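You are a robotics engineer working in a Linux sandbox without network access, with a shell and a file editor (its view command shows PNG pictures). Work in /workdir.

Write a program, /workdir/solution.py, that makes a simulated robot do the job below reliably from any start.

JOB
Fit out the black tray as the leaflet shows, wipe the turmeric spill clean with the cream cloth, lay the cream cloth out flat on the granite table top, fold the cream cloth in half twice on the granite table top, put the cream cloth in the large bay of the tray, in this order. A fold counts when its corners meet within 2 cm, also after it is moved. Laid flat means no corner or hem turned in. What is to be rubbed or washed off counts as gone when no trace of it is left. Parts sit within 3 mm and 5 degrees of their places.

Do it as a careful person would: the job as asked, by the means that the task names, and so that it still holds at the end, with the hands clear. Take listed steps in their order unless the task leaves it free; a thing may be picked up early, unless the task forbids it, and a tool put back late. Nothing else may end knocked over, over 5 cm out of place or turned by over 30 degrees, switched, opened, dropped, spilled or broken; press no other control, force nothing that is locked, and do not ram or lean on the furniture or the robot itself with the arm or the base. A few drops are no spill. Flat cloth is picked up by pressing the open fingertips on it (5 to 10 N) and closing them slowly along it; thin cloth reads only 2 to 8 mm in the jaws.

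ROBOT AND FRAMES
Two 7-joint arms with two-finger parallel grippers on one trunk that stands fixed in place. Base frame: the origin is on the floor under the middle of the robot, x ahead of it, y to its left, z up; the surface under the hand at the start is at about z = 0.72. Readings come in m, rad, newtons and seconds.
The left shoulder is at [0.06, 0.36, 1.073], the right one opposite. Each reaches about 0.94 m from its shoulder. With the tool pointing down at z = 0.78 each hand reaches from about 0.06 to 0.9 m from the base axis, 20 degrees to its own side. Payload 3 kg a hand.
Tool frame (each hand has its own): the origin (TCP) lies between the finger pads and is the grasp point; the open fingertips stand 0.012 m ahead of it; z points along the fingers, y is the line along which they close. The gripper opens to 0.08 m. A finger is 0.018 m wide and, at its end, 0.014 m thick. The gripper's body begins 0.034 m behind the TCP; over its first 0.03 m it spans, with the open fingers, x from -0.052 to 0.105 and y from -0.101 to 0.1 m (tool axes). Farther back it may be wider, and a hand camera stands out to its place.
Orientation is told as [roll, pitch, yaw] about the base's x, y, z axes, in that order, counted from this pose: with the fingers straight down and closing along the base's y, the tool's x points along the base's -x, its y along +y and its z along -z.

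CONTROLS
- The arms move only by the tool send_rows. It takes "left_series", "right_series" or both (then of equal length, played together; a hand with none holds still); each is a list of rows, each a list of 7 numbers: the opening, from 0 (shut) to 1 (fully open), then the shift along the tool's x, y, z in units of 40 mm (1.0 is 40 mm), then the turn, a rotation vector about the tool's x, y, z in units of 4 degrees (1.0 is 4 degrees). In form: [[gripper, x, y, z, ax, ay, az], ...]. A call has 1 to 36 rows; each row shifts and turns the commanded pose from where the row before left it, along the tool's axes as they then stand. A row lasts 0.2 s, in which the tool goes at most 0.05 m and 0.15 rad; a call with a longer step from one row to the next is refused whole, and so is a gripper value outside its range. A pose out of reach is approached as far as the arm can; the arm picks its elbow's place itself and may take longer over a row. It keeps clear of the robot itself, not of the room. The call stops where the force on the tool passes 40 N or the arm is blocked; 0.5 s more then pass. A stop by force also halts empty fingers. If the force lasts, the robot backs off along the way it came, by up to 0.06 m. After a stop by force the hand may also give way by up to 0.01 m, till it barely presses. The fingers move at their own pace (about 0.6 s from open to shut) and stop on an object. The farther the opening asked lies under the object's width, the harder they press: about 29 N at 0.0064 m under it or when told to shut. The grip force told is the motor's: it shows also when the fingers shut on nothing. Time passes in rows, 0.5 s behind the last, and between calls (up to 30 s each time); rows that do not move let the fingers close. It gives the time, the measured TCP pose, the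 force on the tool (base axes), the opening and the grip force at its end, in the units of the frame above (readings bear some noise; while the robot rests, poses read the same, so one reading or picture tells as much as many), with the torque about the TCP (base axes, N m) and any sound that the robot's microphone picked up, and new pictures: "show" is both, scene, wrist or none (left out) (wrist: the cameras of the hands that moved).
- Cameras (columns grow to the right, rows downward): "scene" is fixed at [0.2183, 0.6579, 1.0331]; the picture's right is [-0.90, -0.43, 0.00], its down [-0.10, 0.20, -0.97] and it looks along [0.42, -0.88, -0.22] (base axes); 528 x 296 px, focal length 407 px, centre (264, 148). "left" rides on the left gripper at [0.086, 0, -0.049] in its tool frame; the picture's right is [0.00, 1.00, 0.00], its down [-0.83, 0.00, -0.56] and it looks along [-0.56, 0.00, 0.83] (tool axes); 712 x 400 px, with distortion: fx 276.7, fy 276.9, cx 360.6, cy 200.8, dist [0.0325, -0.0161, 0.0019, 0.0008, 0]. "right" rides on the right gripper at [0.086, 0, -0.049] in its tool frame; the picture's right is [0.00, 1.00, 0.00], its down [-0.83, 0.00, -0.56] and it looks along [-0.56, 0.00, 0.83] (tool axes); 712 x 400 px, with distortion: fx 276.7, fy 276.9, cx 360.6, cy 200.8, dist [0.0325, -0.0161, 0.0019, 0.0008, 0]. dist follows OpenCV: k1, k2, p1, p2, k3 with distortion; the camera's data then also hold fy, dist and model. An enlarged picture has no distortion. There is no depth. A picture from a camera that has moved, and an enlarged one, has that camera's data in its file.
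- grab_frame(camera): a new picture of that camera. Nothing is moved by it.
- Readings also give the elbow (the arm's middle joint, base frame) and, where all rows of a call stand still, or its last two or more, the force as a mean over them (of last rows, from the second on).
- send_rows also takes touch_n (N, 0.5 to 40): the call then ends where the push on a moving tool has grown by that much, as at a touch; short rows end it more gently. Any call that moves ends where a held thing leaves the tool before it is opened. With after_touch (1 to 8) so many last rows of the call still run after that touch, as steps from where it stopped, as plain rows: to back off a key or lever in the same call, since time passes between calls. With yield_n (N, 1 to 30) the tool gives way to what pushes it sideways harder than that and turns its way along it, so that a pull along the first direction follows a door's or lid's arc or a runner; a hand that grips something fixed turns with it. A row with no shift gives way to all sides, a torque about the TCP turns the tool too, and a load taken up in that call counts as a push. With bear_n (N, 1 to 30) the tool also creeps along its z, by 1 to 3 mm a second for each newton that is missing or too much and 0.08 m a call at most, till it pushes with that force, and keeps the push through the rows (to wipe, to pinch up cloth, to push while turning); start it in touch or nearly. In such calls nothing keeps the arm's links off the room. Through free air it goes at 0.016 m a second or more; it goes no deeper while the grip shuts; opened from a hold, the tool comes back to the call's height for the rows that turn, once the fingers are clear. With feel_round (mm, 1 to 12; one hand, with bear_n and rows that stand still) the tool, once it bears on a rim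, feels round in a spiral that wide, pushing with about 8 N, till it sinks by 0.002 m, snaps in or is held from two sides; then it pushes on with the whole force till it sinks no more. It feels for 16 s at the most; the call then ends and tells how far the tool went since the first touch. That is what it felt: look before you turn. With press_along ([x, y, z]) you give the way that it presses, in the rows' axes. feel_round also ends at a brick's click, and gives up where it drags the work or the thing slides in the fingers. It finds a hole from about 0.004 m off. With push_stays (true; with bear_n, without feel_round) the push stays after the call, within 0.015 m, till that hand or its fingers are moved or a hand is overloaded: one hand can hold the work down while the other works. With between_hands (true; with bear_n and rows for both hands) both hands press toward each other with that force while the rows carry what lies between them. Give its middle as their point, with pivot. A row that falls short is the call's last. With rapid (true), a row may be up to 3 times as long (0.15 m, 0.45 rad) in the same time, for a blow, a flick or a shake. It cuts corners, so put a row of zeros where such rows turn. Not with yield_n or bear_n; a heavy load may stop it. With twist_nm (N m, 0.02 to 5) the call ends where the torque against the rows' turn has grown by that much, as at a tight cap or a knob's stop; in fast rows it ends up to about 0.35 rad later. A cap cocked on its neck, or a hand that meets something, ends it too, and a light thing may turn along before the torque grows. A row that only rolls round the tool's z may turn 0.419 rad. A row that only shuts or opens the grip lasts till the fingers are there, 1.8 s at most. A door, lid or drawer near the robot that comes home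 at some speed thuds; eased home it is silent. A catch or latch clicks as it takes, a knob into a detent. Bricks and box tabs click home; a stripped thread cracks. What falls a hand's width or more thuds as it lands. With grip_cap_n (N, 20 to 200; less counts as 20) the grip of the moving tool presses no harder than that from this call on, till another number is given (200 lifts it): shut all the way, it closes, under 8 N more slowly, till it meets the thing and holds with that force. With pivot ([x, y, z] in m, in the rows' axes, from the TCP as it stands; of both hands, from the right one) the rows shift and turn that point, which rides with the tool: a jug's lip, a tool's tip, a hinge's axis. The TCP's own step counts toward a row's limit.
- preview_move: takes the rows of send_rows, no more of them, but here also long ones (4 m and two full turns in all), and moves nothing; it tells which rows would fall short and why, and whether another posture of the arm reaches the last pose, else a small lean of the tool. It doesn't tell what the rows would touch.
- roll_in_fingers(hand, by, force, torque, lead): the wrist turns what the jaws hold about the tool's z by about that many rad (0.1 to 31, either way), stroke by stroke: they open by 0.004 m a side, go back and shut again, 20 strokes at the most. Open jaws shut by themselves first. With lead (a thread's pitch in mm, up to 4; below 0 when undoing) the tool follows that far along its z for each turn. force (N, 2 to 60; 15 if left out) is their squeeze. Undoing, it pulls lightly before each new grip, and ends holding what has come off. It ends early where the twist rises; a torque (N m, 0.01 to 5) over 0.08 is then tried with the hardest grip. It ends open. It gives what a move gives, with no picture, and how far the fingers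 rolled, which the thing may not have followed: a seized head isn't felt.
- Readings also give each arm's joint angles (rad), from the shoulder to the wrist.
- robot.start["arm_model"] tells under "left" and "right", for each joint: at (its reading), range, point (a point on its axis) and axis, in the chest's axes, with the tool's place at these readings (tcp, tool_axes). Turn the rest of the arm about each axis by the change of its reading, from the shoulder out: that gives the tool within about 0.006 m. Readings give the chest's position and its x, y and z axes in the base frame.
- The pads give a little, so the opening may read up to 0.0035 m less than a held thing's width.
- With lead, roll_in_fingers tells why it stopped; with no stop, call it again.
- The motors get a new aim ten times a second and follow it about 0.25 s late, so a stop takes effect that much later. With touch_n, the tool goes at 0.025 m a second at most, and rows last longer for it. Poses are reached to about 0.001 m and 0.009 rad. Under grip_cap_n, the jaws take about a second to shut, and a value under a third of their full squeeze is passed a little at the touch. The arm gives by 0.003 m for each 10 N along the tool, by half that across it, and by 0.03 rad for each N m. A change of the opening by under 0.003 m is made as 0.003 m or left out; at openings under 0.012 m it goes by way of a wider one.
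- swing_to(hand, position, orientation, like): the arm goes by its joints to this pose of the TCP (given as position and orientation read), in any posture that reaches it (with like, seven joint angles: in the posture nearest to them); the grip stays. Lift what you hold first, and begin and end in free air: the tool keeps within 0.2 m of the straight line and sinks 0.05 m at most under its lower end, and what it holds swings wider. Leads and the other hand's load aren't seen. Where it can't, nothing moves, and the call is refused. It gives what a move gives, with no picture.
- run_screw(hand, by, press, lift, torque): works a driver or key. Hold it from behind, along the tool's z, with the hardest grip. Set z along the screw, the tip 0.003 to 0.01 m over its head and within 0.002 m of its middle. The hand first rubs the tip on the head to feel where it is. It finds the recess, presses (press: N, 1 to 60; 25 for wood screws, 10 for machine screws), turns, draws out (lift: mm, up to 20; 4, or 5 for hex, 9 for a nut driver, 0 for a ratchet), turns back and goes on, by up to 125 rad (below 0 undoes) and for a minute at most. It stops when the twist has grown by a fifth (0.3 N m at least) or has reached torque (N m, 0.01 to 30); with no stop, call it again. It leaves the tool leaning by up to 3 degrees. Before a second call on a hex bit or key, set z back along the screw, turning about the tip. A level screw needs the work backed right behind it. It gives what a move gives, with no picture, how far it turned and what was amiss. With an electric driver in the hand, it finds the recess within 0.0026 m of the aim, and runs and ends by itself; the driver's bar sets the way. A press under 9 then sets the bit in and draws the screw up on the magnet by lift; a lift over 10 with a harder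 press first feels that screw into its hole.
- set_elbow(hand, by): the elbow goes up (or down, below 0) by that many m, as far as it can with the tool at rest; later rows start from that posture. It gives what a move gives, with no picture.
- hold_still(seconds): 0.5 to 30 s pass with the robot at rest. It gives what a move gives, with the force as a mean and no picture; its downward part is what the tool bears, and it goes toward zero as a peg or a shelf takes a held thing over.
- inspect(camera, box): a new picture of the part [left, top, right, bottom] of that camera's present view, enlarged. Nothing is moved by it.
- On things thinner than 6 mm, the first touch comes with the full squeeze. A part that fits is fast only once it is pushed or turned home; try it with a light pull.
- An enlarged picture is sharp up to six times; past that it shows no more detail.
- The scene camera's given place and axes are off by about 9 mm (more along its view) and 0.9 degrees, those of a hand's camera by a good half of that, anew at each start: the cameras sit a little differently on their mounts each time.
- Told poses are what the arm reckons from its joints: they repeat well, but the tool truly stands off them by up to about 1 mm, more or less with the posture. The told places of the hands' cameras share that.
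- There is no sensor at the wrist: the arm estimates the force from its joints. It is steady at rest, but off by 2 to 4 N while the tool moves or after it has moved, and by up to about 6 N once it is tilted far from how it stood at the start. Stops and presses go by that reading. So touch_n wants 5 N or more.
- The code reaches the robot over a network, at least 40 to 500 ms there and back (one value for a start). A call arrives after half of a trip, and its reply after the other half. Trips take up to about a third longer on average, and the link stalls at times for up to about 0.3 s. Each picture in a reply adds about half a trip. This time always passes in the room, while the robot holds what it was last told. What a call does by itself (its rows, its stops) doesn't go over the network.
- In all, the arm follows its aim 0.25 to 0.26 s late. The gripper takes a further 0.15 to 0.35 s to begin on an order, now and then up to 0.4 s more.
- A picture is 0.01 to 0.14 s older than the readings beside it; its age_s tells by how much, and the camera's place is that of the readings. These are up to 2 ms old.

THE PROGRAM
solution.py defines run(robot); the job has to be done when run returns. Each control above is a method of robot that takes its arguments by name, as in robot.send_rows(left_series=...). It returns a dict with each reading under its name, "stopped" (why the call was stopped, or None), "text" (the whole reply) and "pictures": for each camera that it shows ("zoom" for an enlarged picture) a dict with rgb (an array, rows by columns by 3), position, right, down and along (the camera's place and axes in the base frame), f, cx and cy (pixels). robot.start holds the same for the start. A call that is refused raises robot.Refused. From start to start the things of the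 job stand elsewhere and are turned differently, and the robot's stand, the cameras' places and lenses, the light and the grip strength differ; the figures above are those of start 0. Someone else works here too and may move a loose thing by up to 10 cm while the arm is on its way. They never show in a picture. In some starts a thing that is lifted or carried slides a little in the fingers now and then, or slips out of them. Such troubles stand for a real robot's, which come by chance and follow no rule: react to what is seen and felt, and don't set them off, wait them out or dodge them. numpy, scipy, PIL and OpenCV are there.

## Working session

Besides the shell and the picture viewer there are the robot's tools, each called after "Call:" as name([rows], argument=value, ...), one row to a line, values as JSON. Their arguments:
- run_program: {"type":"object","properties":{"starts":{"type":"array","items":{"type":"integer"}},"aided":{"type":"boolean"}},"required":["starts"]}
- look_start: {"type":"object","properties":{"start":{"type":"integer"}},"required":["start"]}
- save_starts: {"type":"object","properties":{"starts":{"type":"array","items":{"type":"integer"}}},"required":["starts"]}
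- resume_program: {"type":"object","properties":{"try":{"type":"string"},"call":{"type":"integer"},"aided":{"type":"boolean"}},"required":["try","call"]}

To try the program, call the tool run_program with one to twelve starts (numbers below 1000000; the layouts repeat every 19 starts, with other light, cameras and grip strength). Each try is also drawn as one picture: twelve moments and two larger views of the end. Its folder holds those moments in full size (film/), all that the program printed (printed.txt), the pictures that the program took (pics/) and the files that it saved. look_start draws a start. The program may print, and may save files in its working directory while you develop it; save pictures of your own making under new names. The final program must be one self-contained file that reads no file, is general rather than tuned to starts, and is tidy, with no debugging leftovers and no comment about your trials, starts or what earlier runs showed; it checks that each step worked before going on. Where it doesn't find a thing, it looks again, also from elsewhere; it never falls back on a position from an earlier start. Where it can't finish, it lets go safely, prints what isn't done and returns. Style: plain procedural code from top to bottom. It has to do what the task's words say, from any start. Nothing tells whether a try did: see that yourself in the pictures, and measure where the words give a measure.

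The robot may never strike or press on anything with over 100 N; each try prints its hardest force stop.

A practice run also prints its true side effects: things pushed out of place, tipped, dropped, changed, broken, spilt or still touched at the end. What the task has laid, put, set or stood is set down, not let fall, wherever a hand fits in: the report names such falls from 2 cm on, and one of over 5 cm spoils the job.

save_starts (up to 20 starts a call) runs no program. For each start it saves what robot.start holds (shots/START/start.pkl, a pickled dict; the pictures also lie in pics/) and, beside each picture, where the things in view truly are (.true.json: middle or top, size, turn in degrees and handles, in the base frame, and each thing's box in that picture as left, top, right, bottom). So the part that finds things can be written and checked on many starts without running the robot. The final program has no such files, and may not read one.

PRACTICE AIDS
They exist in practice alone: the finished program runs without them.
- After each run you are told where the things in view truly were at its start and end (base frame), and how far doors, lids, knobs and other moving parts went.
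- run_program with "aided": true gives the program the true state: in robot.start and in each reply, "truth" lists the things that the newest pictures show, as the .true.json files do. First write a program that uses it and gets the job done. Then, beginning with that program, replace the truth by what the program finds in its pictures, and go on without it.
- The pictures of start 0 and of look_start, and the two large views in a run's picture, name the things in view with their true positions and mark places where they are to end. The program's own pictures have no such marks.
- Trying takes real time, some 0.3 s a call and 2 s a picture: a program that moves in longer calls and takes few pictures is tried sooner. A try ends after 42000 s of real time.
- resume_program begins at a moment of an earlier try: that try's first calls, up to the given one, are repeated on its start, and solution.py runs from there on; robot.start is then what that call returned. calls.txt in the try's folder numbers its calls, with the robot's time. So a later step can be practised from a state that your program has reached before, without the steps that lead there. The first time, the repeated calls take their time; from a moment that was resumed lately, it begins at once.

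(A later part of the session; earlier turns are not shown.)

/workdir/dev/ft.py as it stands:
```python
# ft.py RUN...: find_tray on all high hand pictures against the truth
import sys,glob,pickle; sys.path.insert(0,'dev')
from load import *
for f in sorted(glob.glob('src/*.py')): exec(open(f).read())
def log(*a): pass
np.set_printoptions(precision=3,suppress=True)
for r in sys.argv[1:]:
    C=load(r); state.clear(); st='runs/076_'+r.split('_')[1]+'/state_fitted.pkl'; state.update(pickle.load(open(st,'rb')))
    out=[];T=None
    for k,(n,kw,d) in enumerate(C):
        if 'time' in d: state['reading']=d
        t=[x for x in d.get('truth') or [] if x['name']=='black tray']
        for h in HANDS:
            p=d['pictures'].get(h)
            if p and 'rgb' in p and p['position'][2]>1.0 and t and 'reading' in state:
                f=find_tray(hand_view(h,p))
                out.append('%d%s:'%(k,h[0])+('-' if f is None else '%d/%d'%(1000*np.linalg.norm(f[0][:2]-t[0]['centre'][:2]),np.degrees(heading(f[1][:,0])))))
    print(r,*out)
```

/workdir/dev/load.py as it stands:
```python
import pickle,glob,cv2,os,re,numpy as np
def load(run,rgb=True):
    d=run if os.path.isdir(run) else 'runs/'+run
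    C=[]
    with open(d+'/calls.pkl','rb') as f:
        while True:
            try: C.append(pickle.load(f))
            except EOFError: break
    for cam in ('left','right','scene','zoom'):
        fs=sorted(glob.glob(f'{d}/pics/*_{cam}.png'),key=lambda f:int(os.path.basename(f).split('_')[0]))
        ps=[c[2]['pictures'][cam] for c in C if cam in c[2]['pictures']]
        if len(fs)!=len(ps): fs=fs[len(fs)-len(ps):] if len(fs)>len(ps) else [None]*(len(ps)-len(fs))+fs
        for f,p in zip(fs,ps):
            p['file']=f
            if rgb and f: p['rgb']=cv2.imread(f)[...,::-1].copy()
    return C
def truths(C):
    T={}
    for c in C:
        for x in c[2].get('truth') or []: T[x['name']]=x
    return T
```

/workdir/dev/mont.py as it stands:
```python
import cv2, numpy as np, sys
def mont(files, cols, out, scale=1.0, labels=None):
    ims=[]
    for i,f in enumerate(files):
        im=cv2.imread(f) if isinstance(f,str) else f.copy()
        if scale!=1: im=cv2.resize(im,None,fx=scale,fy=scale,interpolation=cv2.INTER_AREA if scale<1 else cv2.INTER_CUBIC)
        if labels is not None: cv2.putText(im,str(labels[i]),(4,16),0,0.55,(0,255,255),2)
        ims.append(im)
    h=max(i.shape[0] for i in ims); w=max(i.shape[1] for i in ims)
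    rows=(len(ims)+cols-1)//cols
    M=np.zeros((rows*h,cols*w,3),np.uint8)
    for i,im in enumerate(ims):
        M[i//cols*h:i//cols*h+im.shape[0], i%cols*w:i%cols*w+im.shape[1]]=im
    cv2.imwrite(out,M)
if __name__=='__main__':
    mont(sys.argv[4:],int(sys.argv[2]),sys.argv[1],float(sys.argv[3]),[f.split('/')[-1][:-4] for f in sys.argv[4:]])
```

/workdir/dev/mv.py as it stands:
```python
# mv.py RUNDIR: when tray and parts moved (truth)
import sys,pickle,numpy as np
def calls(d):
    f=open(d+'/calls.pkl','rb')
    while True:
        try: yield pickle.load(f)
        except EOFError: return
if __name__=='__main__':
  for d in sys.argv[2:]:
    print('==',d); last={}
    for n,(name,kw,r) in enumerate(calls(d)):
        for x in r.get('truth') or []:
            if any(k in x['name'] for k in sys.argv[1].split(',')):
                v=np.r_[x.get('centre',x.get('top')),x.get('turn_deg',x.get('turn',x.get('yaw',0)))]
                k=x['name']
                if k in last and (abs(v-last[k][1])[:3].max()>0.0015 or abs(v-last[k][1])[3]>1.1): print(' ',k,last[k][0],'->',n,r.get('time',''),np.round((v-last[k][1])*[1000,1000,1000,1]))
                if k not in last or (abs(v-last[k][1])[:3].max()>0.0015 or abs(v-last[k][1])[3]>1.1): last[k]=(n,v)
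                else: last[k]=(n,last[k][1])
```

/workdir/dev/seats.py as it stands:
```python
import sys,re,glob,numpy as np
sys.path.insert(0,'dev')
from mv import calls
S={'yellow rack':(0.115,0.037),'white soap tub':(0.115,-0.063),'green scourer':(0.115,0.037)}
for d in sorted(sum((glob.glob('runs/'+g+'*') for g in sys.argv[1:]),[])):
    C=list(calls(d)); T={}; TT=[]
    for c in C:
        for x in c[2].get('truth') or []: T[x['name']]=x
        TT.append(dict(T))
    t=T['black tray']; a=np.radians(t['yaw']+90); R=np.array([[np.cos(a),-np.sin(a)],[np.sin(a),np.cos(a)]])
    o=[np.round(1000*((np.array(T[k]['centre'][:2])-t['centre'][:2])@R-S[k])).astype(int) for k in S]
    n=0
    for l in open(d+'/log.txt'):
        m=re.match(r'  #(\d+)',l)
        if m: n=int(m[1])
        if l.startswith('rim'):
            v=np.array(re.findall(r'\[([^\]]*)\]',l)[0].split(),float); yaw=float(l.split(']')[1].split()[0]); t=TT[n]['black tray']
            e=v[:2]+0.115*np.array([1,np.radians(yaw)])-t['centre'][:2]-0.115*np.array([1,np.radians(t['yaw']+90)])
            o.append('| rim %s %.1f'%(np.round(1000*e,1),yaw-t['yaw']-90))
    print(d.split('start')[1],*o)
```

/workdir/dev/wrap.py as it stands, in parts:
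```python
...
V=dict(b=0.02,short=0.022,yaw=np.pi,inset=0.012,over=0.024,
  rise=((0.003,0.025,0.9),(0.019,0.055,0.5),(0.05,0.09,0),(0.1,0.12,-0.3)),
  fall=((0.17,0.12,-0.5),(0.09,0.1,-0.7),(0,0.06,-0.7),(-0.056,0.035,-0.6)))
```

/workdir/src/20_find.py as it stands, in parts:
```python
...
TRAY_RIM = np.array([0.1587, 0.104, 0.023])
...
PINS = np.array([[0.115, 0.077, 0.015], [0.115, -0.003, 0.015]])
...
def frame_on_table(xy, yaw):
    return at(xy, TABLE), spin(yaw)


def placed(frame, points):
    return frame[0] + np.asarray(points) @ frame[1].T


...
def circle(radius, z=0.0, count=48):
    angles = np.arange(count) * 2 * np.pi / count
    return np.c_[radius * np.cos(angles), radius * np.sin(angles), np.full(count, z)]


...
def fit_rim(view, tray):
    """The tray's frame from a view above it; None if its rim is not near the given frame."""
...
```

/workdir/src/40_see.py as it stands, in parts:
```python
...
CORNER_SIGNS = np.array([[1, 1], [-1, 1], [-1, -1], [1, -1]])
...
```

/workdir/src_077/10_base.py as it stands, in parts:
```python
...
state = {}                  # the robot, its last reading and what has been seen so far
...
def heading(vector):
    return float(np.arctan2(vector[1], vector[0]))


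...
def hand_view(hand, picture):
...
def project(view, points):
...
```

View /workdir/view/a.png

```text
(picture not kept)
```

```bash
cd /workdir; sed -i 's/or dark\[patch\].mean() < 0.4:/or dark[patch \& ~morph(patch, cv2.MORPH_ERODE, 3)].mean() < 0.55:/' src/20_find.py; python3 dev/ft.py 079_start399 081_start399 076_start401  076_start409 076_start413 | sed 's/ [0-9]*l:-//g'
sed -i 's/(-0.056,0.035,-0.6)/(-0.049,0.035,-0.6)/' dev/wrap.py
cat > /tmp/var.py <<'E'

_run0=run
def run(robot):
    k=int(round(robot.start['left_position'][0]*1e4))%2
    if k: V.update(yaw=-np.pi/2,inset=-0.022,rise=((0.003,0.025,0.9),(0.017,0.05,0.5),(0.045,0.075,0),(0.09,0.1,-0.3)),
        fall=((0.17,0.1,-0.5),(0.09,0.085,-0.7),(0.01,0.058,-0.7),(-0.033,0.035,-0.6)))
    log('VAR','side' if k else 'end')
    _run0(robot)
E
dev/build.sh /tmp/var.py
```

```text
079_start399 3r:3/0 17r:6/0 20l:8/0 23r:5/0 28l:2/0
081_start399 3r:3/0 14r:2/0 16l:3/0 50r:2/0 61r:3/0 63r:2/0
076_start401 0r:- 1r:2/180 5l:12/177 5r:6/180 116l:5/-1 157l:1/0 169l:4/0 179l:0/0 196l:7/-3 229r:1/0 240r:2/0 242r:5/0 256r:2/0 258r:1/0
076_start409 0r:6/180 1l:125/168 1r:4/180 5r:7/180 93l:3/0 132l:2/0 154l:6/0 171l:5/0 196r:3/0 207r:5/0 209r:6/0 223r:- 225r:-
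076_start413 0r:5/180 1l:123/-10 1r:- 5r:5/180 94r:2/0 116l:2/-1 153l:1/0 165l:3/-1 175l:2/0 192l:3/-2 217r:4/0 228r:5/0 230r:5/0 244r:7/0 246r:6/0
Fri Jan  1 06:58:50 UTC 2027
```

Call:
run_program(starts=[418,419,420,421,422,423,424,425,426,427,428,429], aided=true)

```text
start 418: the program ran to its end; ended at 474 s after 242 calls; force stops 0; side effects: none; picture: runs/082_start418/film.png
truly, at the start (base frame, m): yellow rack middle [0.742, -0.272, 0.734], turned -100.0 degrees; white soap tub middle [0.706, -0.069, 0.742], turned -57.0 degrees; green scourer middle [0.601, -0.287, 0.73], turned 88.0 degrees; cream cloth middle [0.582, 0.195, 0.725], its own corners [[0.594, 0.227, 0.725], [0.382, 0.143, 0.724], [0.515, 0.233, 0.722], [0.785, 0.244, 0.721]], 57% lying open; turmeric spill middle [0.59, -0.15, 0.72], turned -90.0 degrees; granite table top top [0.65, -0.15, 0.72], turned -90.0 degrees; large bay of the tray top [0.602, -0.485, 0.724], turned -90.0 degrees; black tray middle [0.645, -0.485, 0.733], turned -90.0 degrees
truly, at the end (base frame, m): yellow rack middle [0.757, -0.451, 0.738], turned -91.0 degrees; white soap tub middle [0.756, -0.551, 0.746], turned -43.0 degrees; green scourer middle [0.758, -0.45, 0.762], turned 90.0 degrees; cream cloth middle [0.594, -0.486, 0.729], its own corners [[0.508, -0.557, 0.727], [0.518, -0.559, 0.725], [0.513, -0.554, 0.73], [0.516, -0.556, 0.728]], 27% lying open; granite table top top [0.65, -0.15, 0.72], turned -90.0 degrees; large bay of the tray top [0.598, -0.484, 0.724], turned -91.0 degrees; black tray middle [0.641, -0.485, 0.733], turned -91.0 degrees
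The job is done.

start 419: the program ran to its end; ended at 510 s after 260 calls; force stops 0; side effects: none; picture: runs/082_start419/film.png
truly, at the start (base frame, m): yellow rack middle [0.654, -0.241, 0.734], turned 118.0 degrees; white soap tub middle [0.707, 0.032, 0.742], turned -92.0 degrees; green scourer middle [0.743, -0.107, 0.73], turned -44.0 degrees; cream cloth middle [0.601, 0.231, 0.725], its own corners [[0.607, 0.264, 0.725], [0.416, 0.141, 0.724], [0.528, 0.255, 0.722], [0.79, 0.32, 0.721]], 57% lying open; turmeric spill middle [0.59, -0.1, 0.72], turned -90.0 degrees; granite table top top [0.65, -0.1, 0.72], turned -90.0 degrees; large bay of the tray top [0.602, -0.435, 0.724], turned -90.0 degrees; black tray middle [0.645, -0.435, 0.733], turned -90.0 degrees
truly, at the end (base frame, m): yellow rack middle [0.762, -0.401, 0.738], turned 90.0 degrees; white soap tub middle [0.761, -0.501, 0.746], turned -77.0 degrees; green scourer middle [0.761, -0.4, 0.762], turned -90.0 degrees; cream cloth middle [0.596, -0.441, 0.73], its own corners [[0.513, -0.504, 0.727], [0.517, -0.517, 0.726], [0.519, -0.515, 0.729], [0.524, -0.504, 0.728]], 27% lying open; granite table top top [0.65, -0.1, 0.72], turned -90.0 degrees; large bay of the tray top [0.603, -0.438, 0.724], turned -90.0 degrees; black tray middle [0.646, -0.438, 0.733], turned -90.0 degrees
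The job is done.

start 420: the program ran to its end; ended at 682 s after 344 calls; force stops 0; side effects: none; picture: runs/082_start420/film.png
truly, at the start (base frame, m): yellow rack middle [0.761, 0.063, 0.734], turned 108.0 degrees; white soap tub middle [0.686, 0.175, 0.742], turned -104.0 degrees; green scourer middle [0.632, -0.002, 0.73], turned -79.0 degrees; cream cloth middle [0.642, 0.349, 0.725], its own corners [[0.645, 0.381, 0.724], [0.47, 0.236, 0.724], [0.566, 0.363, 0.722], [0.818, 0.461, 0.721]], 57% lying open; turmeric spill middle [0.59, 0.05, 0.72], turned -90.0 degrees; granite table top top [0.65, 0.05, 0.72], turned -90.0 degrees; large bay of the tray top [0.602, -0.285, 0.724], turned -90.0 degrees; black tray middle [0.645, -0.285, 0.733], turned -90.0 degrees
truly, at the end (base frame, m): yellow rack middle [0.759, -0.251, 0.738], turned -91.0 degrees; white soap tub middle [0.758, -0.351, 0.746], turned -45.0 degrees; green scourer middle [0.76, -0.25, 0.762], turned -90.0 degrees; cream cloth middle [0.602, -0.3, 0.729], its own corners [[0.668, -0.388, 0.734], [0.668, -0.384, 0.726], [0.661, -0.386, 0.735], [0.665, -0.383, 0.734]], 26% lying open; granite table top top [0.65, 0.05, 0.72], turned -90.0 degrees; large bay of the tray top [0.601, -0.286, 0.724], turned -90.0 degrees; black tray middle [0.643, -0.286, 0.733], turned -90.0 degrees
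The job is done.

start 421: the program ran to its end; ended at 606 s after 314 calls; force stops 0; side effects: none; picture: runs/082_start421/film.png
truly, at the start (base frame, m): yellow rack middle [0.659, -0.189, 0.734], turned -89.0 degrees; white soap tub middle [0.586, -0.081, 0.742], turned 144.0 degrees; green scourer middle [0.732, -0.041, 0.73], turned -5.0 degrees; cream cloth middle [0.632, 0.263, 0.725], its own corners [[0.646, 0.295, 0.725], [0.431, 0.216, 0.724], [0.567, 0.303, 0.722], [0.837, 0.307, 0.721]], 57% lying open; turmeric spill middle [0.64, -0.05, 0.72], turned -90.0 degrees; granite table top top [0.7, -0.05, 0.72], turned -90.0 degrees; large bay of the tray top [0.652, -0.385, 0.724], turned -90.0 degrees; black tray middle [0.695, -0.385, 0.733], turned -90.0 degrees
truly, at the end (base frame, m): yellow rack middle [0.811, -0.35, 0.738], turned -90.0 degrees; white soap tub middle [0.81, -0.451, 0.746], turned -177.0 degrees; green scourer middle [0.812, -0.35, 0.762], turned 90.0 degrees; cream cloth middle [0.654, -0.395, 0.728], its own corners [[0.718, -0.488, 0.727], [0.71, -0.486, 0.725], [0.72, -0.477, 0.73], [0.72, -0.479, 0.728]], 28% lying open; granite table top top [0.7, -0.05, 0.72], turned -90.0 degrees; large bay of the tray top [0.652, -0.386, 0.724], turned -91.0 degrees; black tray middle [0.695, -0.387, 0.733], turned -91.0 degrees
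The job is done.

start 422: the program ran to its end; ended at 474 s after 244 calls; force stops 0; side effects: none; picture: runs/082_start422/film.png
truly, at the start (base frame, m): yellow rack middle [0.673, -0.198, 0.734], turned -48.0 degrees; white soap tub middle [0.771, -0.067, 0.742], turned 74.0 degrees; green scourer middle [0.572, -0.03, 0.73], turned 109.0 degrees; cream cloth middle [0.604, 0.242, 0.725], its own corners [[0.595, 0.276, 0.725], [0.472, 0.083, 0.724], [0.528, 0.234, 0.722], [0.74, 0.4, 0.721]], 56% lying open; turmeric spill middle [0.59, -0.1, 0.72], turned -90.0 degrees; granite table top top [0.65, -0.1, 0.72], turned -90.0 degrees; large bay of the tray top [0.602, -0.435, 0.724], turned -90.0 degrees; black tray middle [0.645, -0.435, 0.733], turned -90.0 degrees
truly, at the end (base frame, m): yellow rack middle [0.759, -0.402, 0.738], turned -90.0 degrees; white soap tub middle [0.758, -0.503, 0.746], turned 96.0 degrees; green scourer middle [0.759, -0.402, 0.762], turned 90.0 degrees; cream cloth middle [0.595, -0.44, 0.731], its own corners [[0.518, -0.514, 0.728], [0.524, -0.517, 0.725], [0.524, -0.518, 0.73], [0.527, -0.519, 0.727]], 25% lying open; granite table top top [0.65, -0.1, 0.72], turned -90.0 degrees; large bay of the tray top [0.6, -0.437, 0.724], turned -90.0 degrees; black tray middle [0.643, -0.437, 0.733], turned -90.0 degrees
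The job is done.

start 423: the program ran to its end; ended at 514 s after 248 calls; force stops 0; side effects: none; picture: runs/082_start423/film.png
truly, at the start (base frame, m): yellow rack middle [0.586, -0.119, 0.734], turned 1.0 degrees; white soap tub middle [0.559, 0.0, 0.742], turned -94.0 degrees; green scourer middle [0.778, -0.011, 0.73], turned -40.0 degrees; cream cloth middle [0.642, 0.249, 0.725], its own corners [[0.645, 0.281, 0.724], [0.47, 0.136, 0.724], [0.566, 0.263, 0.722], [0.818, 0.361, 0.721]], 57% lying open; turmeric spill middle [0.59, -0.05, 0.72], turned -90.0 degrees; granite table top top [0.65, -0.05, 0.72], turned -90.0 degrees; large bay of the tray top [0.602, -0.385, 0.724], turned -90.0 degrees; black tray middle [0.645, -0.385, 0.733], turned -90.0 degrees; leaflet middle [0.96, -0.007, 0.853], turned -93.0 degrees
truly, at the end (base frame, m): yellow rack middle [0.764, -0.35, 0.738], turned 90.0 degrees; white soap tub middle [0.764, -0.45, 0.746], turned -85.0 degrees; green scourer middle [0.765, -0.349, 0.762], turned -90.0 degrees; cream cloth middle [0.607, -0.392, 0.728], its own corners [[0.675, -0.479, 0.727], [0.674, -0.475, 0.725], [0.677, -0.472, 0.73], [0.679, -0.47, 0.728]], 27% lying open; granite table top top [0.65, -0.05, 0.72], turned -90.0 degrees; large bay of the tray top [0.606, -0.386, 0.724], turned -90.0 degrees; black tray middle [0.648, -0.386, 0.733], turned -90.0 degrees
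The job is done.

start 424: the program ran to its end; ended at 458 s after 255 calls; force stops 0; side effects: none; picture: runs/082_start424/film.png
truly, at the start (base frame, m): yellow rack middle [0.657, -0.221, 0.734], turned 53.0 degrees; white soap tub middle [0.827, -0.237, 0.742], turned -45.0 degrees; green scourer middle [0.822, -0.022, 0.73], turned 19.0 degrees; cream cloth middle [0.68, 0.24, 0.725], its own corners [[0.683, 0.274, 0.725], [0.503, 0.134, 0.724], [0.606, 0.258, 0.722], [0.862, 0.343, 0.721]], 57% lying open; turmeric spill middle [0.64, -0.1, 0.72], turned -90.0 degrees; granite table top top [0.7, -0.1, 0.72], turned -90.0 degrees; large bay of the tray top [0.652, -0.435, 0.724], turned -90.0 degrees; black tray middle [0.695, -0.435, 0.733], turned -90.0 degrees
truly, at the end (base frame, m): yellow rack middle [0.812, -0.398, 0.738], turned 90.0 degrees; white soap tub middle [0.813, -0.499, 0.746], turned -15.0 degrees; green scourer middle [0.811, -0.397, 0.762], turned 90.0 degrees; cream cloth middle [0.68, 0.24, 0.725], its own corners [[0.683, 0.274, 0.725], [0.503, 0.134, 0.724], [0.606, 0.258, 0.722], [0.862, 0.343, 0.721]], 57% lying open; turmeric spill middle [0.64, -0.1, 0.72], turned -90.0 degrees; granite table top top [0.7, -0.1, 0.72], turned -90.0 degrees; large bay of the tray top [0.654, -0.435, 0.724], turned -90.0 degrees; black tray middle [0.697, -0.435, 0.733], turned -90.0 degrees
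Stopped, because the scourer would not sit in its place. Not done: fit out the tray; wipe the spill; lay out and fold the cloth; put the cloth in the bay.

start 425: the program ran to its end; ended at 465 s after 236 calls; force stops 0; side effects: none; picture: runs/082_start425/film.png
truly, at the start (base frame, m): yellow rack middle [0.624, -0.198, 0.734], turned 25.0 degrees; white soap tub middle [0.537, -0.059, 0.742], turned -44.0 degrees; green scourer middle [0.724, -0.085, 0.73], turned -25.0 degrees; cream cloth middle [0.584, 0.253, 0.725], its own corners [[0.577, 0.286, 0.725], [0.443, 0.102, 0.724], [0.507, 0.249, 0.722], [0.728, 0.404, 0.721]], 57% lying open; turmeric spill middle [0.59, -0.05, 0.72], turned -90.0 degrees; granite table top top [0.65, -0.05, 0.72], turned -90.0 degrees; large bay of the tray top [0.602, -0.385, 0.724], turned -90.0 degrees; black tray middle [0.645, -0.385, 0.733], turned -90.0 degrees
truly, at the end (base frame, m): yellow rack middle [0.765, -0.351, 0.738], turned 89.0 degrees; white soap tub middle [0.764, -0.452, 0.746], turned -28.0 degrees; green scourer middle [0.765, -0.35, 0.762], turned -91.0 degrees; cream cloth middle [0.609, -0.392, 0.73], its own corners [[0.673, -0.486, 0.728], [0.676, -0.481, 0.725], [0.676, -0.467, 0.729], [0.678, -0.467, 0.727]], 26% lying open; granite table top top [0.65, -0.05, 0.72], turned -90.0 degrees; large bay of the tray top [0.606, -0.385, 0.724], turned -91.0 degrees; black tray middle [0.649, -0.386, 0.733], turned -91.0 degrees
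The job is done.

start 426: the program ran to its end; ended at 194 s after 109 calls; force stops 0; side effects: none; picture: runs/082_start426/film.png
truly, at the start (base frame, m): yellow rack middle [0.683, -0.105, 0.734], turned -8.0 degrees; white soap tub middle [0.539, -0.117, 0.742], turned -111.0 degrees; green scourer middle [0.669, 0.026, 0.73], turned -128.0 degrees; cream cloth middle [0.625, 0.265, 0.725], its own corners [[0.62, 0.299, 0.725], [0.47, 0.128, 0.724], [0.548, 0.269, 0.722], [0.784, 0.399, 0.721]], 57% lying open; turmeric spill middle [0.59, -0.05, 0.72], turned -90.0 degrees; granite table top top [0.65, -0.05, 0.72], turned -90.0 degrees; large bay of the tray top [0.602, -0.385, 0.724], turned -90.0 degrees; black tray middle [0.645, -0.385, 0.733], turned -90.0 degrees
truly, at the end (base frame, m): yellow rack middle [0.76, -0.35, 0.738], turned 90.0 degrees; white soap tub middle [0.759, -0.45, 0.746], turned -96.0 degrees; green scourer middle [0.761, -0.349, 0.762], turned -90.0 degrees; cream cloth middle [0.625, 0.265, 0.725], its own corners [[0.62, 0.299, 0.725], [0.47, 0.128, 0.724], [0.548, 0.269, 0.722], [0.784, 0.399, 0.721]], 57% lying open; turmeric spill middle [0.59, -0.05, 0.72], turned -90.0 degrees; granite table top top [0.65, -0.05, 0.72], turned -90.0 degrees; large bay of the tray top [0.602, -0.386, 0.724], turned -90.0 degrees; black tray middle [0.644, -0.386, 0.733], turned -90.0 degrees
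Stopped, because the tray was not found. Not done: fit out the tray; wipe the spill; lay out and fold the cloth; put the cloth in the bay.

start 427: the program ran to its end; ended at 647 s after 306 calls; force stops 0; side effects: none; picture: runs/082_start427/film.png
truly, at the start (base frame, m): yellow rack middle [0.764, -0.051, 0.734], turned -150.0 degrees; white soap tub middle [0.719, 0.069, 0.742], turned -18.0 degrees; green scourer middle [0.646, -0.054, 0.73], turned 107.0 degrees; cream cloth middle [0.594, 0.332, 0.725], its own corners [[0.589, 0.366, 0.725], [0.445, 0.19, 0.724], [0.517, 0.333, 0.722], [0.747, 0.475, 0.721]], 57% lying open; turmeric spill middle [0.59, 0.0, 0.72], turned -90.0 degrees; granite table top top [0.65, 0.0, 0.72], turned -90.0 degrees; large bay of the tray top [0.602, -0.335, 0.724], turned -90.0 degrees; black tray middle [0.645, -0.335, 0.733], turned -90.0 degrees; leaflet middle [0.952, 0.002, 0.853], turned -91.0 degrees
truly, at the end (base frame, m): yellow rack middle [0.759, -0.301, 0.738], turned -90.0 degrees; white soap tub middle [0.758, -0.402, 0.746], turned -11.0 degrees; green scourer middle [0.761, -0.301, 0.762], turned 89.0 degrees; cream cloth middle [0.604, -0.346, 0.729], its own corners [[0.67, -0.434, 0.733], [0.662, -0.434, 0.726], [0.662, -0.433, 0.736], [0.665, -0.427, 0.733]], 27% lying open; granite table top top [0.65, 0.0, 0.72], turned -90.0 degrees; large bay of the tray top [0.601, -0.337, 0.724], turned -90.0 degrees; black tray middle [0.643, -0.337, 0.733], turned -90.0 degrees
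The job is done.

start 428: the program ran to its end; ended at 563 s after 295 calls; force stops 0; side effects: none; picture: runs/082_start428/film.png
truly, at the start (base frame, m): yellow rack middle [0.644, -0.092, 0.734], turned 133.0 degrees; white soap tub middle [0.616, 0.062, 0.742], turned -44.0 degrees; green scourer middle [0.769, 0.146, 0.73], turned 97.0 degrees; cream cloth middle [0.653, 0.419, 0.725], its own corners [[0.667, 0.45, 0.725], [0.451, 0.378, 0.724], [0.588, 0.46, 0.722], [0.858, 0.458, 0.721]], 57% lying open; turmeric spill middle [0.64, 0.05, 0.72], turned -90.0 degrees; granite table top top [0.7, 0.05, 0.72], turned -90.0 degrees; large bay of the tray top [0.652, -0.285, 0.724], turned -90.0 degrees; black tray middle [0.695, -0.285, 0.733], turned -90.0 degrees
truly, at the end (base frame, m): yellow rack middle [0.714, 0.035, 0.738], turned 89.0 degrees; white soap tub middle [0.712, -0.066, 0.746], turned -41.0 degrees; green scourer middle [0.714, 0.036, 0.762], turned -90.0 degrees; cream cloth middle [0.432, 0.481, 0.727], its own corners [[0.37, 0.392, 0.722], [0.368, 0.399, 0.724], [0.366, 0.396, 0.721], [0.365, 0.399, 0.722]], 26% lying open; granite table top top [0.7, 0.05, 0.72], turned -90.0 degrees; large bay of the tray top [0.556, -0.001, 0.724], turned -91.0 degrees
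Stopped, because the folded cloth could not be taken up. Not done: put the cloth in the bay.

start 429: the program ran to its end; ended at 655 s after 370 calls; force stops 0; side effects: none; picture: runs/082_start429/film.png
truly, at the start (base frame, m): yellow rack middle [0.655, -0.15, 0.734], turned -13.0 degrees; white soap tub middle [0.747, 0.047, 0.742], turned -155.0 degrees; green scourer middle [0.648, 0.036, 0.73], turned 119.0 degrees; cream cloth middle [0.581, 0.282, 0.725], its own corners [[0.576, 0.316, 0.725], [0.432, 0.141, 0.724], [0.504, 0.284, 0.722], [0.736, 0.422, 0.721]], 56% lying open; turmeric spill middle [0.59, 0.0, 0.72], turned -90.0 degrees; granite table top top [0.65, 0.0, 0.72], turned -90.0 degrees; large bay of the tray top [0.602, -0.335, 0.724], turned -90.0 degrees; black tray middle [0.645, -0.335, 0.733], turned -90.0 degrees; leaflet middle [0.906, 0.059, 0.853], turned -92.0 degrees
truly, at the end (base frame, m): yellow rack middle [0.756, -0.302, 0.738], turned 89.0 degrees; white soap tub middle [0.753, -0.403, 0.746], turned -112.0 degrees; green scourer middle [0.755, -0.301, 0.762], turned 89.0 degrees; cream cloth middle [0.593, -0.343, 0.729], its own corners [[0.504, -0.406, 0.727], [0.512, -0.406, 0.725], [0.511, -0.412, 0.73], [0.511, -0.411, 0.728]], 28% lying open; granite table top top [0.65, 0.0, 0.72], turned -90.0 degrees; large bay of the tray top [0.597, -0.336, 0.724], turned -91.0 degrees; black tray middle [0.64, -0.337, 0.733], turned -91.0 degrees
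The job is done.
```

```bash
cd /workdir; python3 dev/k.py 082; python3 dev/seats.py 082; grep -h "^bay" runs/082*/log.txt
```

```text
418 | side | flat(5) | f1 5,4,8 2,6,13 | dr 3 | fold2 -2,6,1 4,-4,1 -2,7,3 =13 | held w5.0 5,0,5 -4,-4,2 7,1,8 =13 | in w4.3 4,-2,0 -5,-5,-3 7,-11,-6 =14 | stowed 3,-2,-2 -5,-3,-3 5,-5,-5 =10
419 | side | flat(5) | f1 12,2,2 15,8,13 | dr 2 | fold2 12,7,3 14,-7,0 2,-3,0 =16 | held w4.6 6,-14,8 -8,-14,6 -2,-3,9 =17 | in w4.1 8,5,-12 -6,3,-17 -4,-6,-10 =18 | stowed 5,11,-1 -6,11,-2 -2,-2,-3 =15
420 | end | flat(11) | f1 -5,-1,7 3,5,14 | dr 3 | fold2 -1,4,1 4,-7,1 6,-2,3 =12 | held w5.7 8,-4,6 8,4,9 7,-3,12 =14 | in w4.6 4,-8,-11 4,-20,-21 -5,-21,-35 =41 | stowed 4,3,-1 7,-2,-1 7,2,-9 =12
421 | end | flat(12) | f1 -10,-5,9 4,1,13 | dr 4 | fold2 0,1,2 4,-7,2 12,-7,5 =15 | held w4.4 -1,-3,9 -3,2,12 -11,0,20 =23 | in w4.2 -3,-4,-2 -6,-9,5 -12,-7,2 =14 | stowed 0,-2,-2 -2,-11,-3 -10,-9,-5 =14
422 | side | flat(5) | f1 6,2,7 1,5,14 | dr 4 | fold2 -3,4,3 9,-5,2 3,1,3 =15 | held w5.1 4,1,7 -5,-10,0 2,-6,6 =16 | in w4.4 6,-5,-1 -6,-2,-9 3,-7,-10 =15 | stowed 3,-1,-3 -6,4,-2 0,1,-5 =10
423 | end | flat(5) | f1 1,-1,8 3,4,14 | dr 3 | fold2 -2,3,1 5,-5,1 3,0,3 =11 | held w4.4 2,-4,6 -3,2,11 -3,-2,14 =14 | in w4.2 2,-11,-11 -2,-16,-4 -3,-19,-14 =24 | stowed 2,2,-2 -2,-7,-3 -3,-3,-5 =10
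424 | end | RuntimeError: the scourer would not sit in its place
425 | end | flat(5) | f1 4,3,7 1,1,11 | dr 3 | fold2 -3,1,1 4,-17,0 -2,-7,2 =19 | held w4.6 2,-2,2 -4,15,10 1,7,10 =20 | in w4.4 2,-5,-3 -2,-16,13 -5,-27,-13 =30 | stowed 2,0,-2 -3,-19,-1 0,-14,-4 =20
426 | end | RuntimeError: the tray was not found
427 | end | flat(10) | f1 -9,-9,6 3,10,12 | dr 4 | fold2 0,10,2 -5,4,5 12,2,3 =17 | held w5.0 6,-8,6 15,-4,9 5,-3,13 =18 | in w4.3 4,-10,-13 14,-15,-14 4,-14,-12 =25 | stowed 3,6,-3 8,-1,-3 0,-1,-10 =11
428 | end | flat(5) | f1 1,0,11 3,3,14 | dr 3 | fold2 -1,3,1 4,-4,1 2,3,3 =9 | RuntimeError: the folded cloth could not be taken up
429 | side | flat(5) | f1 -3,0,7 5,1,14 | dr 2 | fold2 0,2,2 9,-7,2 10,-1,4 =13 | held w4.6 1,-1,3 -8,-9,-1 0,-11,6 =13 | in w4.2 -2,-3,-7 -11,0,-12 -3,0,-14 =16 | stowed 0,1,-2 -7,6,-3 1,6,-5 =10
418 [ 0 -1] [ 1 -1] [1 0] | rim [1.  0.4] 0.5 | rim [1.4 0.6] 0.3 | rim [1.9 0.6] 0.7 | rim [2.6 0.7] 0.0 | rim [2.6 0.5] -0.5 | rim [ 1.9 -0.1] 0.5 | rim [-0.   0.6] -0.3 | rim [2.6 1.2] -0.1 | rim [ 1.5 -0.2] -0.6
419 [1 0] [0 0] [0 1] | rim [-0.8  0.3] 0.3 | rim [-0.7  0.2] 0.2 | rim [-0.6  0.5] 0.7 | rim [-0.4  0.3] 0.1 | rim [-0.1 -0.6] 0.2 | rim [-0.1 -1.2] 0.1 | rim [-0.6 -0.8] -0.4 | rim [-0.5 -0.2] 0.5
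420 [ 1 -2] [ 0 -2] [ 2 -1] | rim [ 1.3 -1. ] 0.2 | rim [ 1.5 -0.7] 0.3 | rim [ 0.8 -0.9] 0.2 | rim [ 0.5 -0.4] 0.6 | rim [ 0.7 -1.1] 0.0 | rim [ 2. -2.] -0.4 | rim [ 1.8 -2.6] -0.4 | rim [ 1.4 -2.8] -0.4
421 [0 2] [1 1] [1 2] | rim [-0.1 -1. ] 0.3 | rim [-0.  -1.4] 0.2 | rim [-0.3 -1.1] -0.0 | rim [-0.  -0.8] 0.5 | rim [ 0.8 -2. ] -0.0 | rim [ 0.8 -1.7] 0.1 | rim [ 0.8 -2.1] 0.1 | rim [0.4 0.1] 0.7
422 [ 1 -2] [ 0 -3] [ 1 -2] | rim [0.9 0. ] 0.2 | rim [ 0.6 -0.6] -0.1 | rim [ 0.1 -0.4] 0.1 | rim [0.5 0. ] 0.7 | rim [ 1.3 -1.8] -0.0 | rim [ 1.3 -0.5] -0.5 | rim [ 1.9 -0.8] -0.0 | rim [ 1.4 -2.1] -0.2
423 [ 1 -1] [ 1 -1] [2 0] | rim [ 1.4 -0.4] 0.0 | rim [ 2.1 -0.1] -0.0 | rim [2.  0.1] 0.0 | rim [2.  0.5] 0.5 | rim [ 2.4 -0.9] -0.0 | rim [ 1.8 -0.8] 0.0 | rim [ 2.  -0.4] -0.5 | rim [ 2.1 -1.7] -0.8
424 [0 0] [ 1 -1] [-1  1] | rim [0.6 1.4] 0.5 | rim [1.1 1.2] 0.3 | rim [0.3 1.2] 0.3 | rim [2.1 0.2] -1.2 | rim [0.5 1.2] 0.5 | rim [2.1 0.6] -0.7 | rim [0.6 1.2] 0.3 | rim [2.6 0.2] -1.2 | rim [0.7 1.1] 0.2 | rim [1.8 0.3] -0.7
425 [0 0] [ 1 -1] [0 1] | rim [ 1.2 -0.8] 0.2 | rim [ 1.4 -1. ] 0.1 | rim [ 1.1 -0.9] 0.0 | rim [1.1 0.3] 1.0 | rim [ 2.2 -1.3] -0.6 | rim [ 1.1 -0. ] 0.4 | rim [ 1.9 -0.8] 0.3 | rim [ 0.7 -1. ] -0.4
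426 [ 1 -1] [ 0 -1] [2 0] | rim [-2.1  0.5] 0.1 | rim [-2.2  0.7] 0.1 | rim [-1.7  1. ] 0.3 | rim [ 4.2 -2.7] -4.4 | rim [ 3.9 -3. ] -4.7 | rim [ 4.9 -2.7] -4.6
427 [ 1 -1] [ 0 -2] [ 3 -1] | rim [-0.4 -0.6] -0.1 | rim [-0.9 -0.4] -0.0 | rim [-1.  -0.5] 0.1 | rim [-0.7  0.1] 1.0 | rim [-0.3 -1.2] 0.0 | rim [ 0.2 -1.2] -0.1 | rim [ 0.3 -1.2] -0.1 | rim [ 0.6 -2.1] -0.3
428 [0 1] [0 0] [0 2] | rim [0.5 1.5] 0.4 | rim [0.1 1.9] 0.2 | rim [-0.  2.] 0.3 | rim [-0.4  2.7] 1.0 | rim [1.3 2.7] 0.7 | rim [1.9 1.7] -0.6 | rim [0.4 1. ] -0.4 | rim [0.4 1.9] 0.2
429 [0 0] [-1 -1] [-1  1] | rim [-0.  -1.5] -0.0 | rim [-0.  -1.2] -0.1 | rim [ 0.6 -1.5] -0.2 | rim [-0.5 -0.5] 1.1 | rim [ 2.3 -1.7] -0.6 | rim [ 0.5 -0.5] 1.0 | rim [ 2.6 -1.4] -0.6 | rim [-0.2 -0.8] 0.7 | rim [ 0.2 -0.3] 0.9 | rim [ 0.9 -2. ] -0.2 | rim [ 0.2 -2.6] -0.7 | rim [ 1.4 -3. ] -0.8 | rim [-0.3 -1.8] -0.7
bay [-0.101  -0.0773 -0.004 ] [ 0.0931  0.0754 -0.004 ]
bay [-0.1008 -0.0845 -0.004 ] [ 0.0897  0.076  -0.004 ]
bay [-0.0736 -0.1041 -0.004 ] [ 0.0846  0.0824 -0.004 ]
bay [-0.0748 -0.1024 -0.004 ] [ 0.0837  0.0885 -0.004 ]
bay [-0.1038 -0.0802 -0.004 ] [ 0.0841  0.0824 -0.004 ]
bay [-0.0726 -0.1066 -0.004 ] [ 0.0789  0.0893 -0.004 ]
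bay [-0.0724 -0.1049 -0.004 ] [ 0.0806  0.0873 -0.004 ]
bay [-0.0749 -0.1049 -0.004 ] [ 0.0849  0.0832 -0.004 ]
bay [-0.0986 -0.0827 -0.004 ] [ 0.0931  0.0681 -0.004 ]
```

```bash
cd /workdir; echo 428; grep -v grab_frame runs/082_start428/log.txt | grep -A12 "^tray off" | cut -c1-420 | head -16; echo 424; grep -v "^  #" runs/082_start424/log.txt | grep -E "^(rim|seated|tray|standing)" | head -22 | cut -c1-150; echo 426;  grep -v grab_frame runs/082_start426/log.txt | grep -E "^(rim|seated|tray|standing|in place)" | cut -c1-150
```

```text
428
tray off [[-0.0005 -0.0012  0.    ]
 [-0.0017 -0.0012  0.    ]]
  #254 489.0 send_  L [0.4357, 0.4826, 1.0397] [-0.002, 0.304, -0.001] F[1.6, 1.9, 0.1] w0.08 R [0.3798, -0.4389, 0.9906] [-0.001, 0.0, -0.003] F[-0.1, 0.0, -0.4] w0.08 
stack [ 0.0191 -0.1874] -3.1088177958444607 0.17560236209279734
  #256 492.6 send_  L [0.4379, 0.4849, 0.7954] [-0.004, -0.002, 1.227] F[0.1, 0.9, 0.5] w0.06 R [0.3796, -0.441, 0.9905] [-0.002, 0.0, 0.005] F[0.2, 0.3, -0.5] w0.08 
unmoved [16, 407]
  #258 496.2 send_  L [0.4359, 0.4826, 1.0398] [0.001, 0.302, 0.0] F[0.5, 1.5, -1.2] w0.08 R [0.3802, -0.4396, 0.9904] [-0.002, 0.0, -0.004] F[0.2, -0.6, 0.1] w0.08 
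stack [ 0.0187 -0.1876] -3.108272114137103 0.17560236209279734
  #260 499.8 send_  L [0.4373, 0.4837, 0.7952] [-0.002, -0.003, 1.225] F[1.0, -0.8, 0.9] w0.06 R [0.3802, -0.4398, 0.9903] [-0.002, 0.0, -0.004] F[0.1, -0.2, -0.2] w0.08 
unmoved [0, 581]
  #262 503.4 send_  L [0.4366, 0.4834, 1.0397] [0.003, 0.304, 0.002] F[1.7, 0.9, 0.9] w0.08 R [0.3802, -0.4397, 0.9903] [-0.002, 0.002, 0.005] F[-0.6, 0.0, 0.5] w0.08 
stack [ 0.0185 -0.188 ] -3.110833542473541 0.17560236209279734
  #264 506.9 send_  L [0.4377, 0.4833, 0.7946] [0.0, 0.004, 1.227] F[0.3, 0.6, 1.0] w0.06 R [0.3801, -0.4398, 0.9893] [0.006, -0.002, -0.003] F[-0.9, -1.2, 1.5] w0.08 
424
rim [ 0.6956 -0.4345  0.72  ] 0.45 [60. 40.] 100
tray [[ 0.6965 -0.4346]
standing -0.0009037047595263914
rim [ 0.6971 -0.4344  0.72  ] 0.32 [60. 35.] 98
tray [[ 0.6945 -0.4462]
seated rack [-0.0003  0.0003 -0.    ] -0.20651884649989308
standing 0.00044454005349137127
rim [ 0.6973 -0.4344  0.72  ] 0.31 [50. 30.] 83
tray [[ 0.6951 -0.4467]
seated tub [-0.0001 -0.0004  0.    ] 0.0
standing 9.467966268850159e-05
rim [ 0.6991 -0.4323  0.72  ] -1.24 [45. 28.] 78
seated scourer [-0.0021  0.002  -0.    ] 2.6055089482167717
standing 0.0010880456960016271
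rim [ 0.6975 -0.4348  0.72  ] 0.48 [17. 29.] 47
tray [[ 0.6955 -0.4339]
seated scourer [ 0.0038 -0.0005 -0.    ] -0.3953683190301484
standing 0.00047582495227549426
rim [ 0.6991 -0.433   0.72  ] -0.71 [52. 30.] 84
seated scourer [-0.003  0.001 -0.   ] 2.1160793718932136
standing 0.0002871146733947061
rim [ 0.6976 -0.4344  0.72  ] 0.31 [17. 28.] 47
426
rim [ 0.6429 -0.3847  0.72  ] 0.1 [60. 40.] 103
tray [[ 0.6433 -0.3849]
in place [21. 29.]
standing -0.001039749796562739
rim [ 0.6428 -0.3855  0.72  ] 0.11 [60. 37.] 102
tray [[ 0.64   -0.3973]
seated rack [-0.0001  0.0007 -0.    ] 0.060208848812023597
in place [21.  7.]
standing -4.087974634325864e-05
rim [ 0.6423 -0.3855  0.72  ] 0.27 [45. 32.] 89
tray [[ 0.6401 -0.3985]
seated tub [-0.0012  0.0004  0.    ] 0.0
in place [41. 28.]
standing 0.0002286188310334225
rim [ 0.6482 -0.3799  0.72  ] -4.36 [18. 19.] 67
rim [ 0.6479 -0.3795  0.72  ] -4.72 [17. 16.] 64
rim [ 0.6489 -0.3795  0.72  ] -4.59 [17. 18.] 63
```

```bash
cd /workdir; cat > dev/rimv.py <<'E'
# rimv.py: all low tray views of some runs; refit, compare with truth, draw some
import sys,glob,pickle; sys.path.insert(0,'dev')
from load import *
from mont import mont
for f in sorted(glob.glob('src/*.py')): exec(open(f).read())
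def log(*a): pass
ims=[];L=[]
for r in sorted(sum([glob.glob('runs/'+a+'*') for a in sys.argv[1].split(',')],[])):
    C=load(r,rgb=False); state.clear(); st=sorted(glob.glob(r+'/state_begun.pkl')+glob.glob(r+'/state_fitted.pkl'))[0]; state.update(pickle.load(open(st,'rb')))
    lines=open(r+'/log.txt').read().split('\n'); out=[]
    ks=[int(lines[i-1].split()[0][1:]) for i,l in enumerate(lines) if l.startswith('rim') and lines[i-1].startswith('  #')]
    for j,k in enumerate(ks[:9]):
        state['reading']=C[k-1][2]; p=C[k][2]['pictures']['right']; p['rgb']=cv2.imread(p['file'])[...,::-1].copy(); view=hand_view('right',p)
        t=[x for x in C[k][2]['truth'] if x['name']=='black tray'][0]
        T=frame_on_table(t['centre'],np.radians(t['yaw']+90)); f=fit_rim(view,T)
        out.append(('H' if p['position'][2]>1 else '')+('-' if f is None else '%.1f,%.1f/%.1f'%(*(1000*(placed(f,PINS[1])-placed(T,PINS[1])))[:2],np.degrees(heading(f[1][:,0]))-t['yaw']-90)))
        if r[-3:] in sys.argv[2:] and j==3:
            im=np.clip(view['rgb']*110,0,255).astype(np.uint8)[...,::-1].copy()
            for fr,c in ((T,(0,255,0)),(f,(0,0,255))):
                if fr is None: continue
                cs=np.c_[CORNER_SIGNS,np.ones(4)]*TRAY_RIM
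                for q in project(view,placed(fr,np.linspace(cs,np.roll(cs,1,0),60).reshape(-1,3))): cv2.circle(im,tuple(np.clip(q,-9,999).astype(int)),1,c,-1)
            ims.append(im[::-1,::-1].copy()); L.append(r[-3:])
    print(r[-3:],*out)
if ims: mont(ims,2,'view/a.png',1,L)
E
python3 dev/rimv.py 082 424 426
```

```text
418 1.1,0.4/0.5 1.4,0.5/0.2 1.9,0.6/0.7 2.6,0.8/0.2 H2.6,0.4/-0.5 H2.2,0.6/-0.2 H-0.0,0.6/-0.3 H2.7,0.4/0.5 H1.4,-0.2/-0.7
419 -0.8,0.4/0.3 -0.7,0.2/0.2 -0.6,0.5/0.6 -0.5,0.4/0.3 H-0.1,-0.6/0.2 H-0.1,-1.2/0.1 H-0.7,-0.9/-0.4 H-0.4,-0.3/0.4
420 1.2,-1.0/0.2 1.5,-0.8/0.2 0.7,-0.9/0.2 0.6,-0.5/0.5 H0.7,-1.1/0.0 H2.0,-1.9/-0.3 H1.8,-2.6/-0.4 H1.4,-2.8/-0.4
421 -0.1,-0.9/0.3 0.1,-1.3/0.2 -0.3,-1.1/0.1 -0.0,-0.8/0.5 H0.8,-2.0/0.0 H0.8,-1.7/0.0 H0.9,-2.1/0.1 H0.4,0.1/0.7
422 1.0,0.0/0.3 0.7,-0.6/0.0 0.2,-0.7/0.0 0.5,0.2/0.8 H1.3,-1.8/-0.0 H1.4,-1.2/0.0 H1.9,-0.7/-0.0 H1.4,-2.1/-0.2
423 1.4,-0.4/0.0 2.1,-0.1/-0.1 2.0,0.2/0.0 2.0,0.6/0.6 H2.4,-0.9/-0.0 H1.8,-0.2/-0.5 H2.0,-0.7/-0.0 H2.1,-1.6/-0.8
424 0.6,1.4/0.5 1.1,1.3/0.3 0.3,1.2/0.3 2.0,0.3/-1.2 0.6,1.1/0.5 2.1,0.5/-0.6 0.6,1.3/0.3 2.5,0.3/-1.2 0.7,1.1/0.2
425 1.2,-0.8/0.2 1.5,-0.9/0.1 1.1,-0.8/0.0 0.9,0.2/1.2 H2.2,-2.2/-0.1 H1.2,-0.1/0.4 H1.9,-0.8/0.3 H0.6,-1.0/-0.4
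426 -2.1,0.5/0.1 -2.3,0.8/0.1 -1.7,1.0/0.2 - - -
427 -0.2,-0.7/-0.1 -0.9,-0.4/0.1 -1.0,-0.5/0.1 -0.2,0.2/1.1 H-0.2,-1.1/0.1 H0.2,-1.2/-0.1 H0.2,-1.1/-0.1 H0.5,-2.1/-0.4
428 0.5,1.5/0.3 0.2,1.9/0.2 0.0,2.0/0.2 0.6,2.7/1.1 1.4,2.7/0.7 1.8,1.6/-0.4 H0.3,1.1/-0.4 H0.1,1.3/0.7
429 -0.2,-1.5/0.0 -0.0,-1.3/-0.3 0.6,-1.5/-0.2 -0.3,-0.6/0.9 2.3,-1.6/-0.5 0.4,-0.7/0.7 2.6,-1.4/-0.6 -0.2,-0.8/0.7 0.3,-0.4/0.9
```

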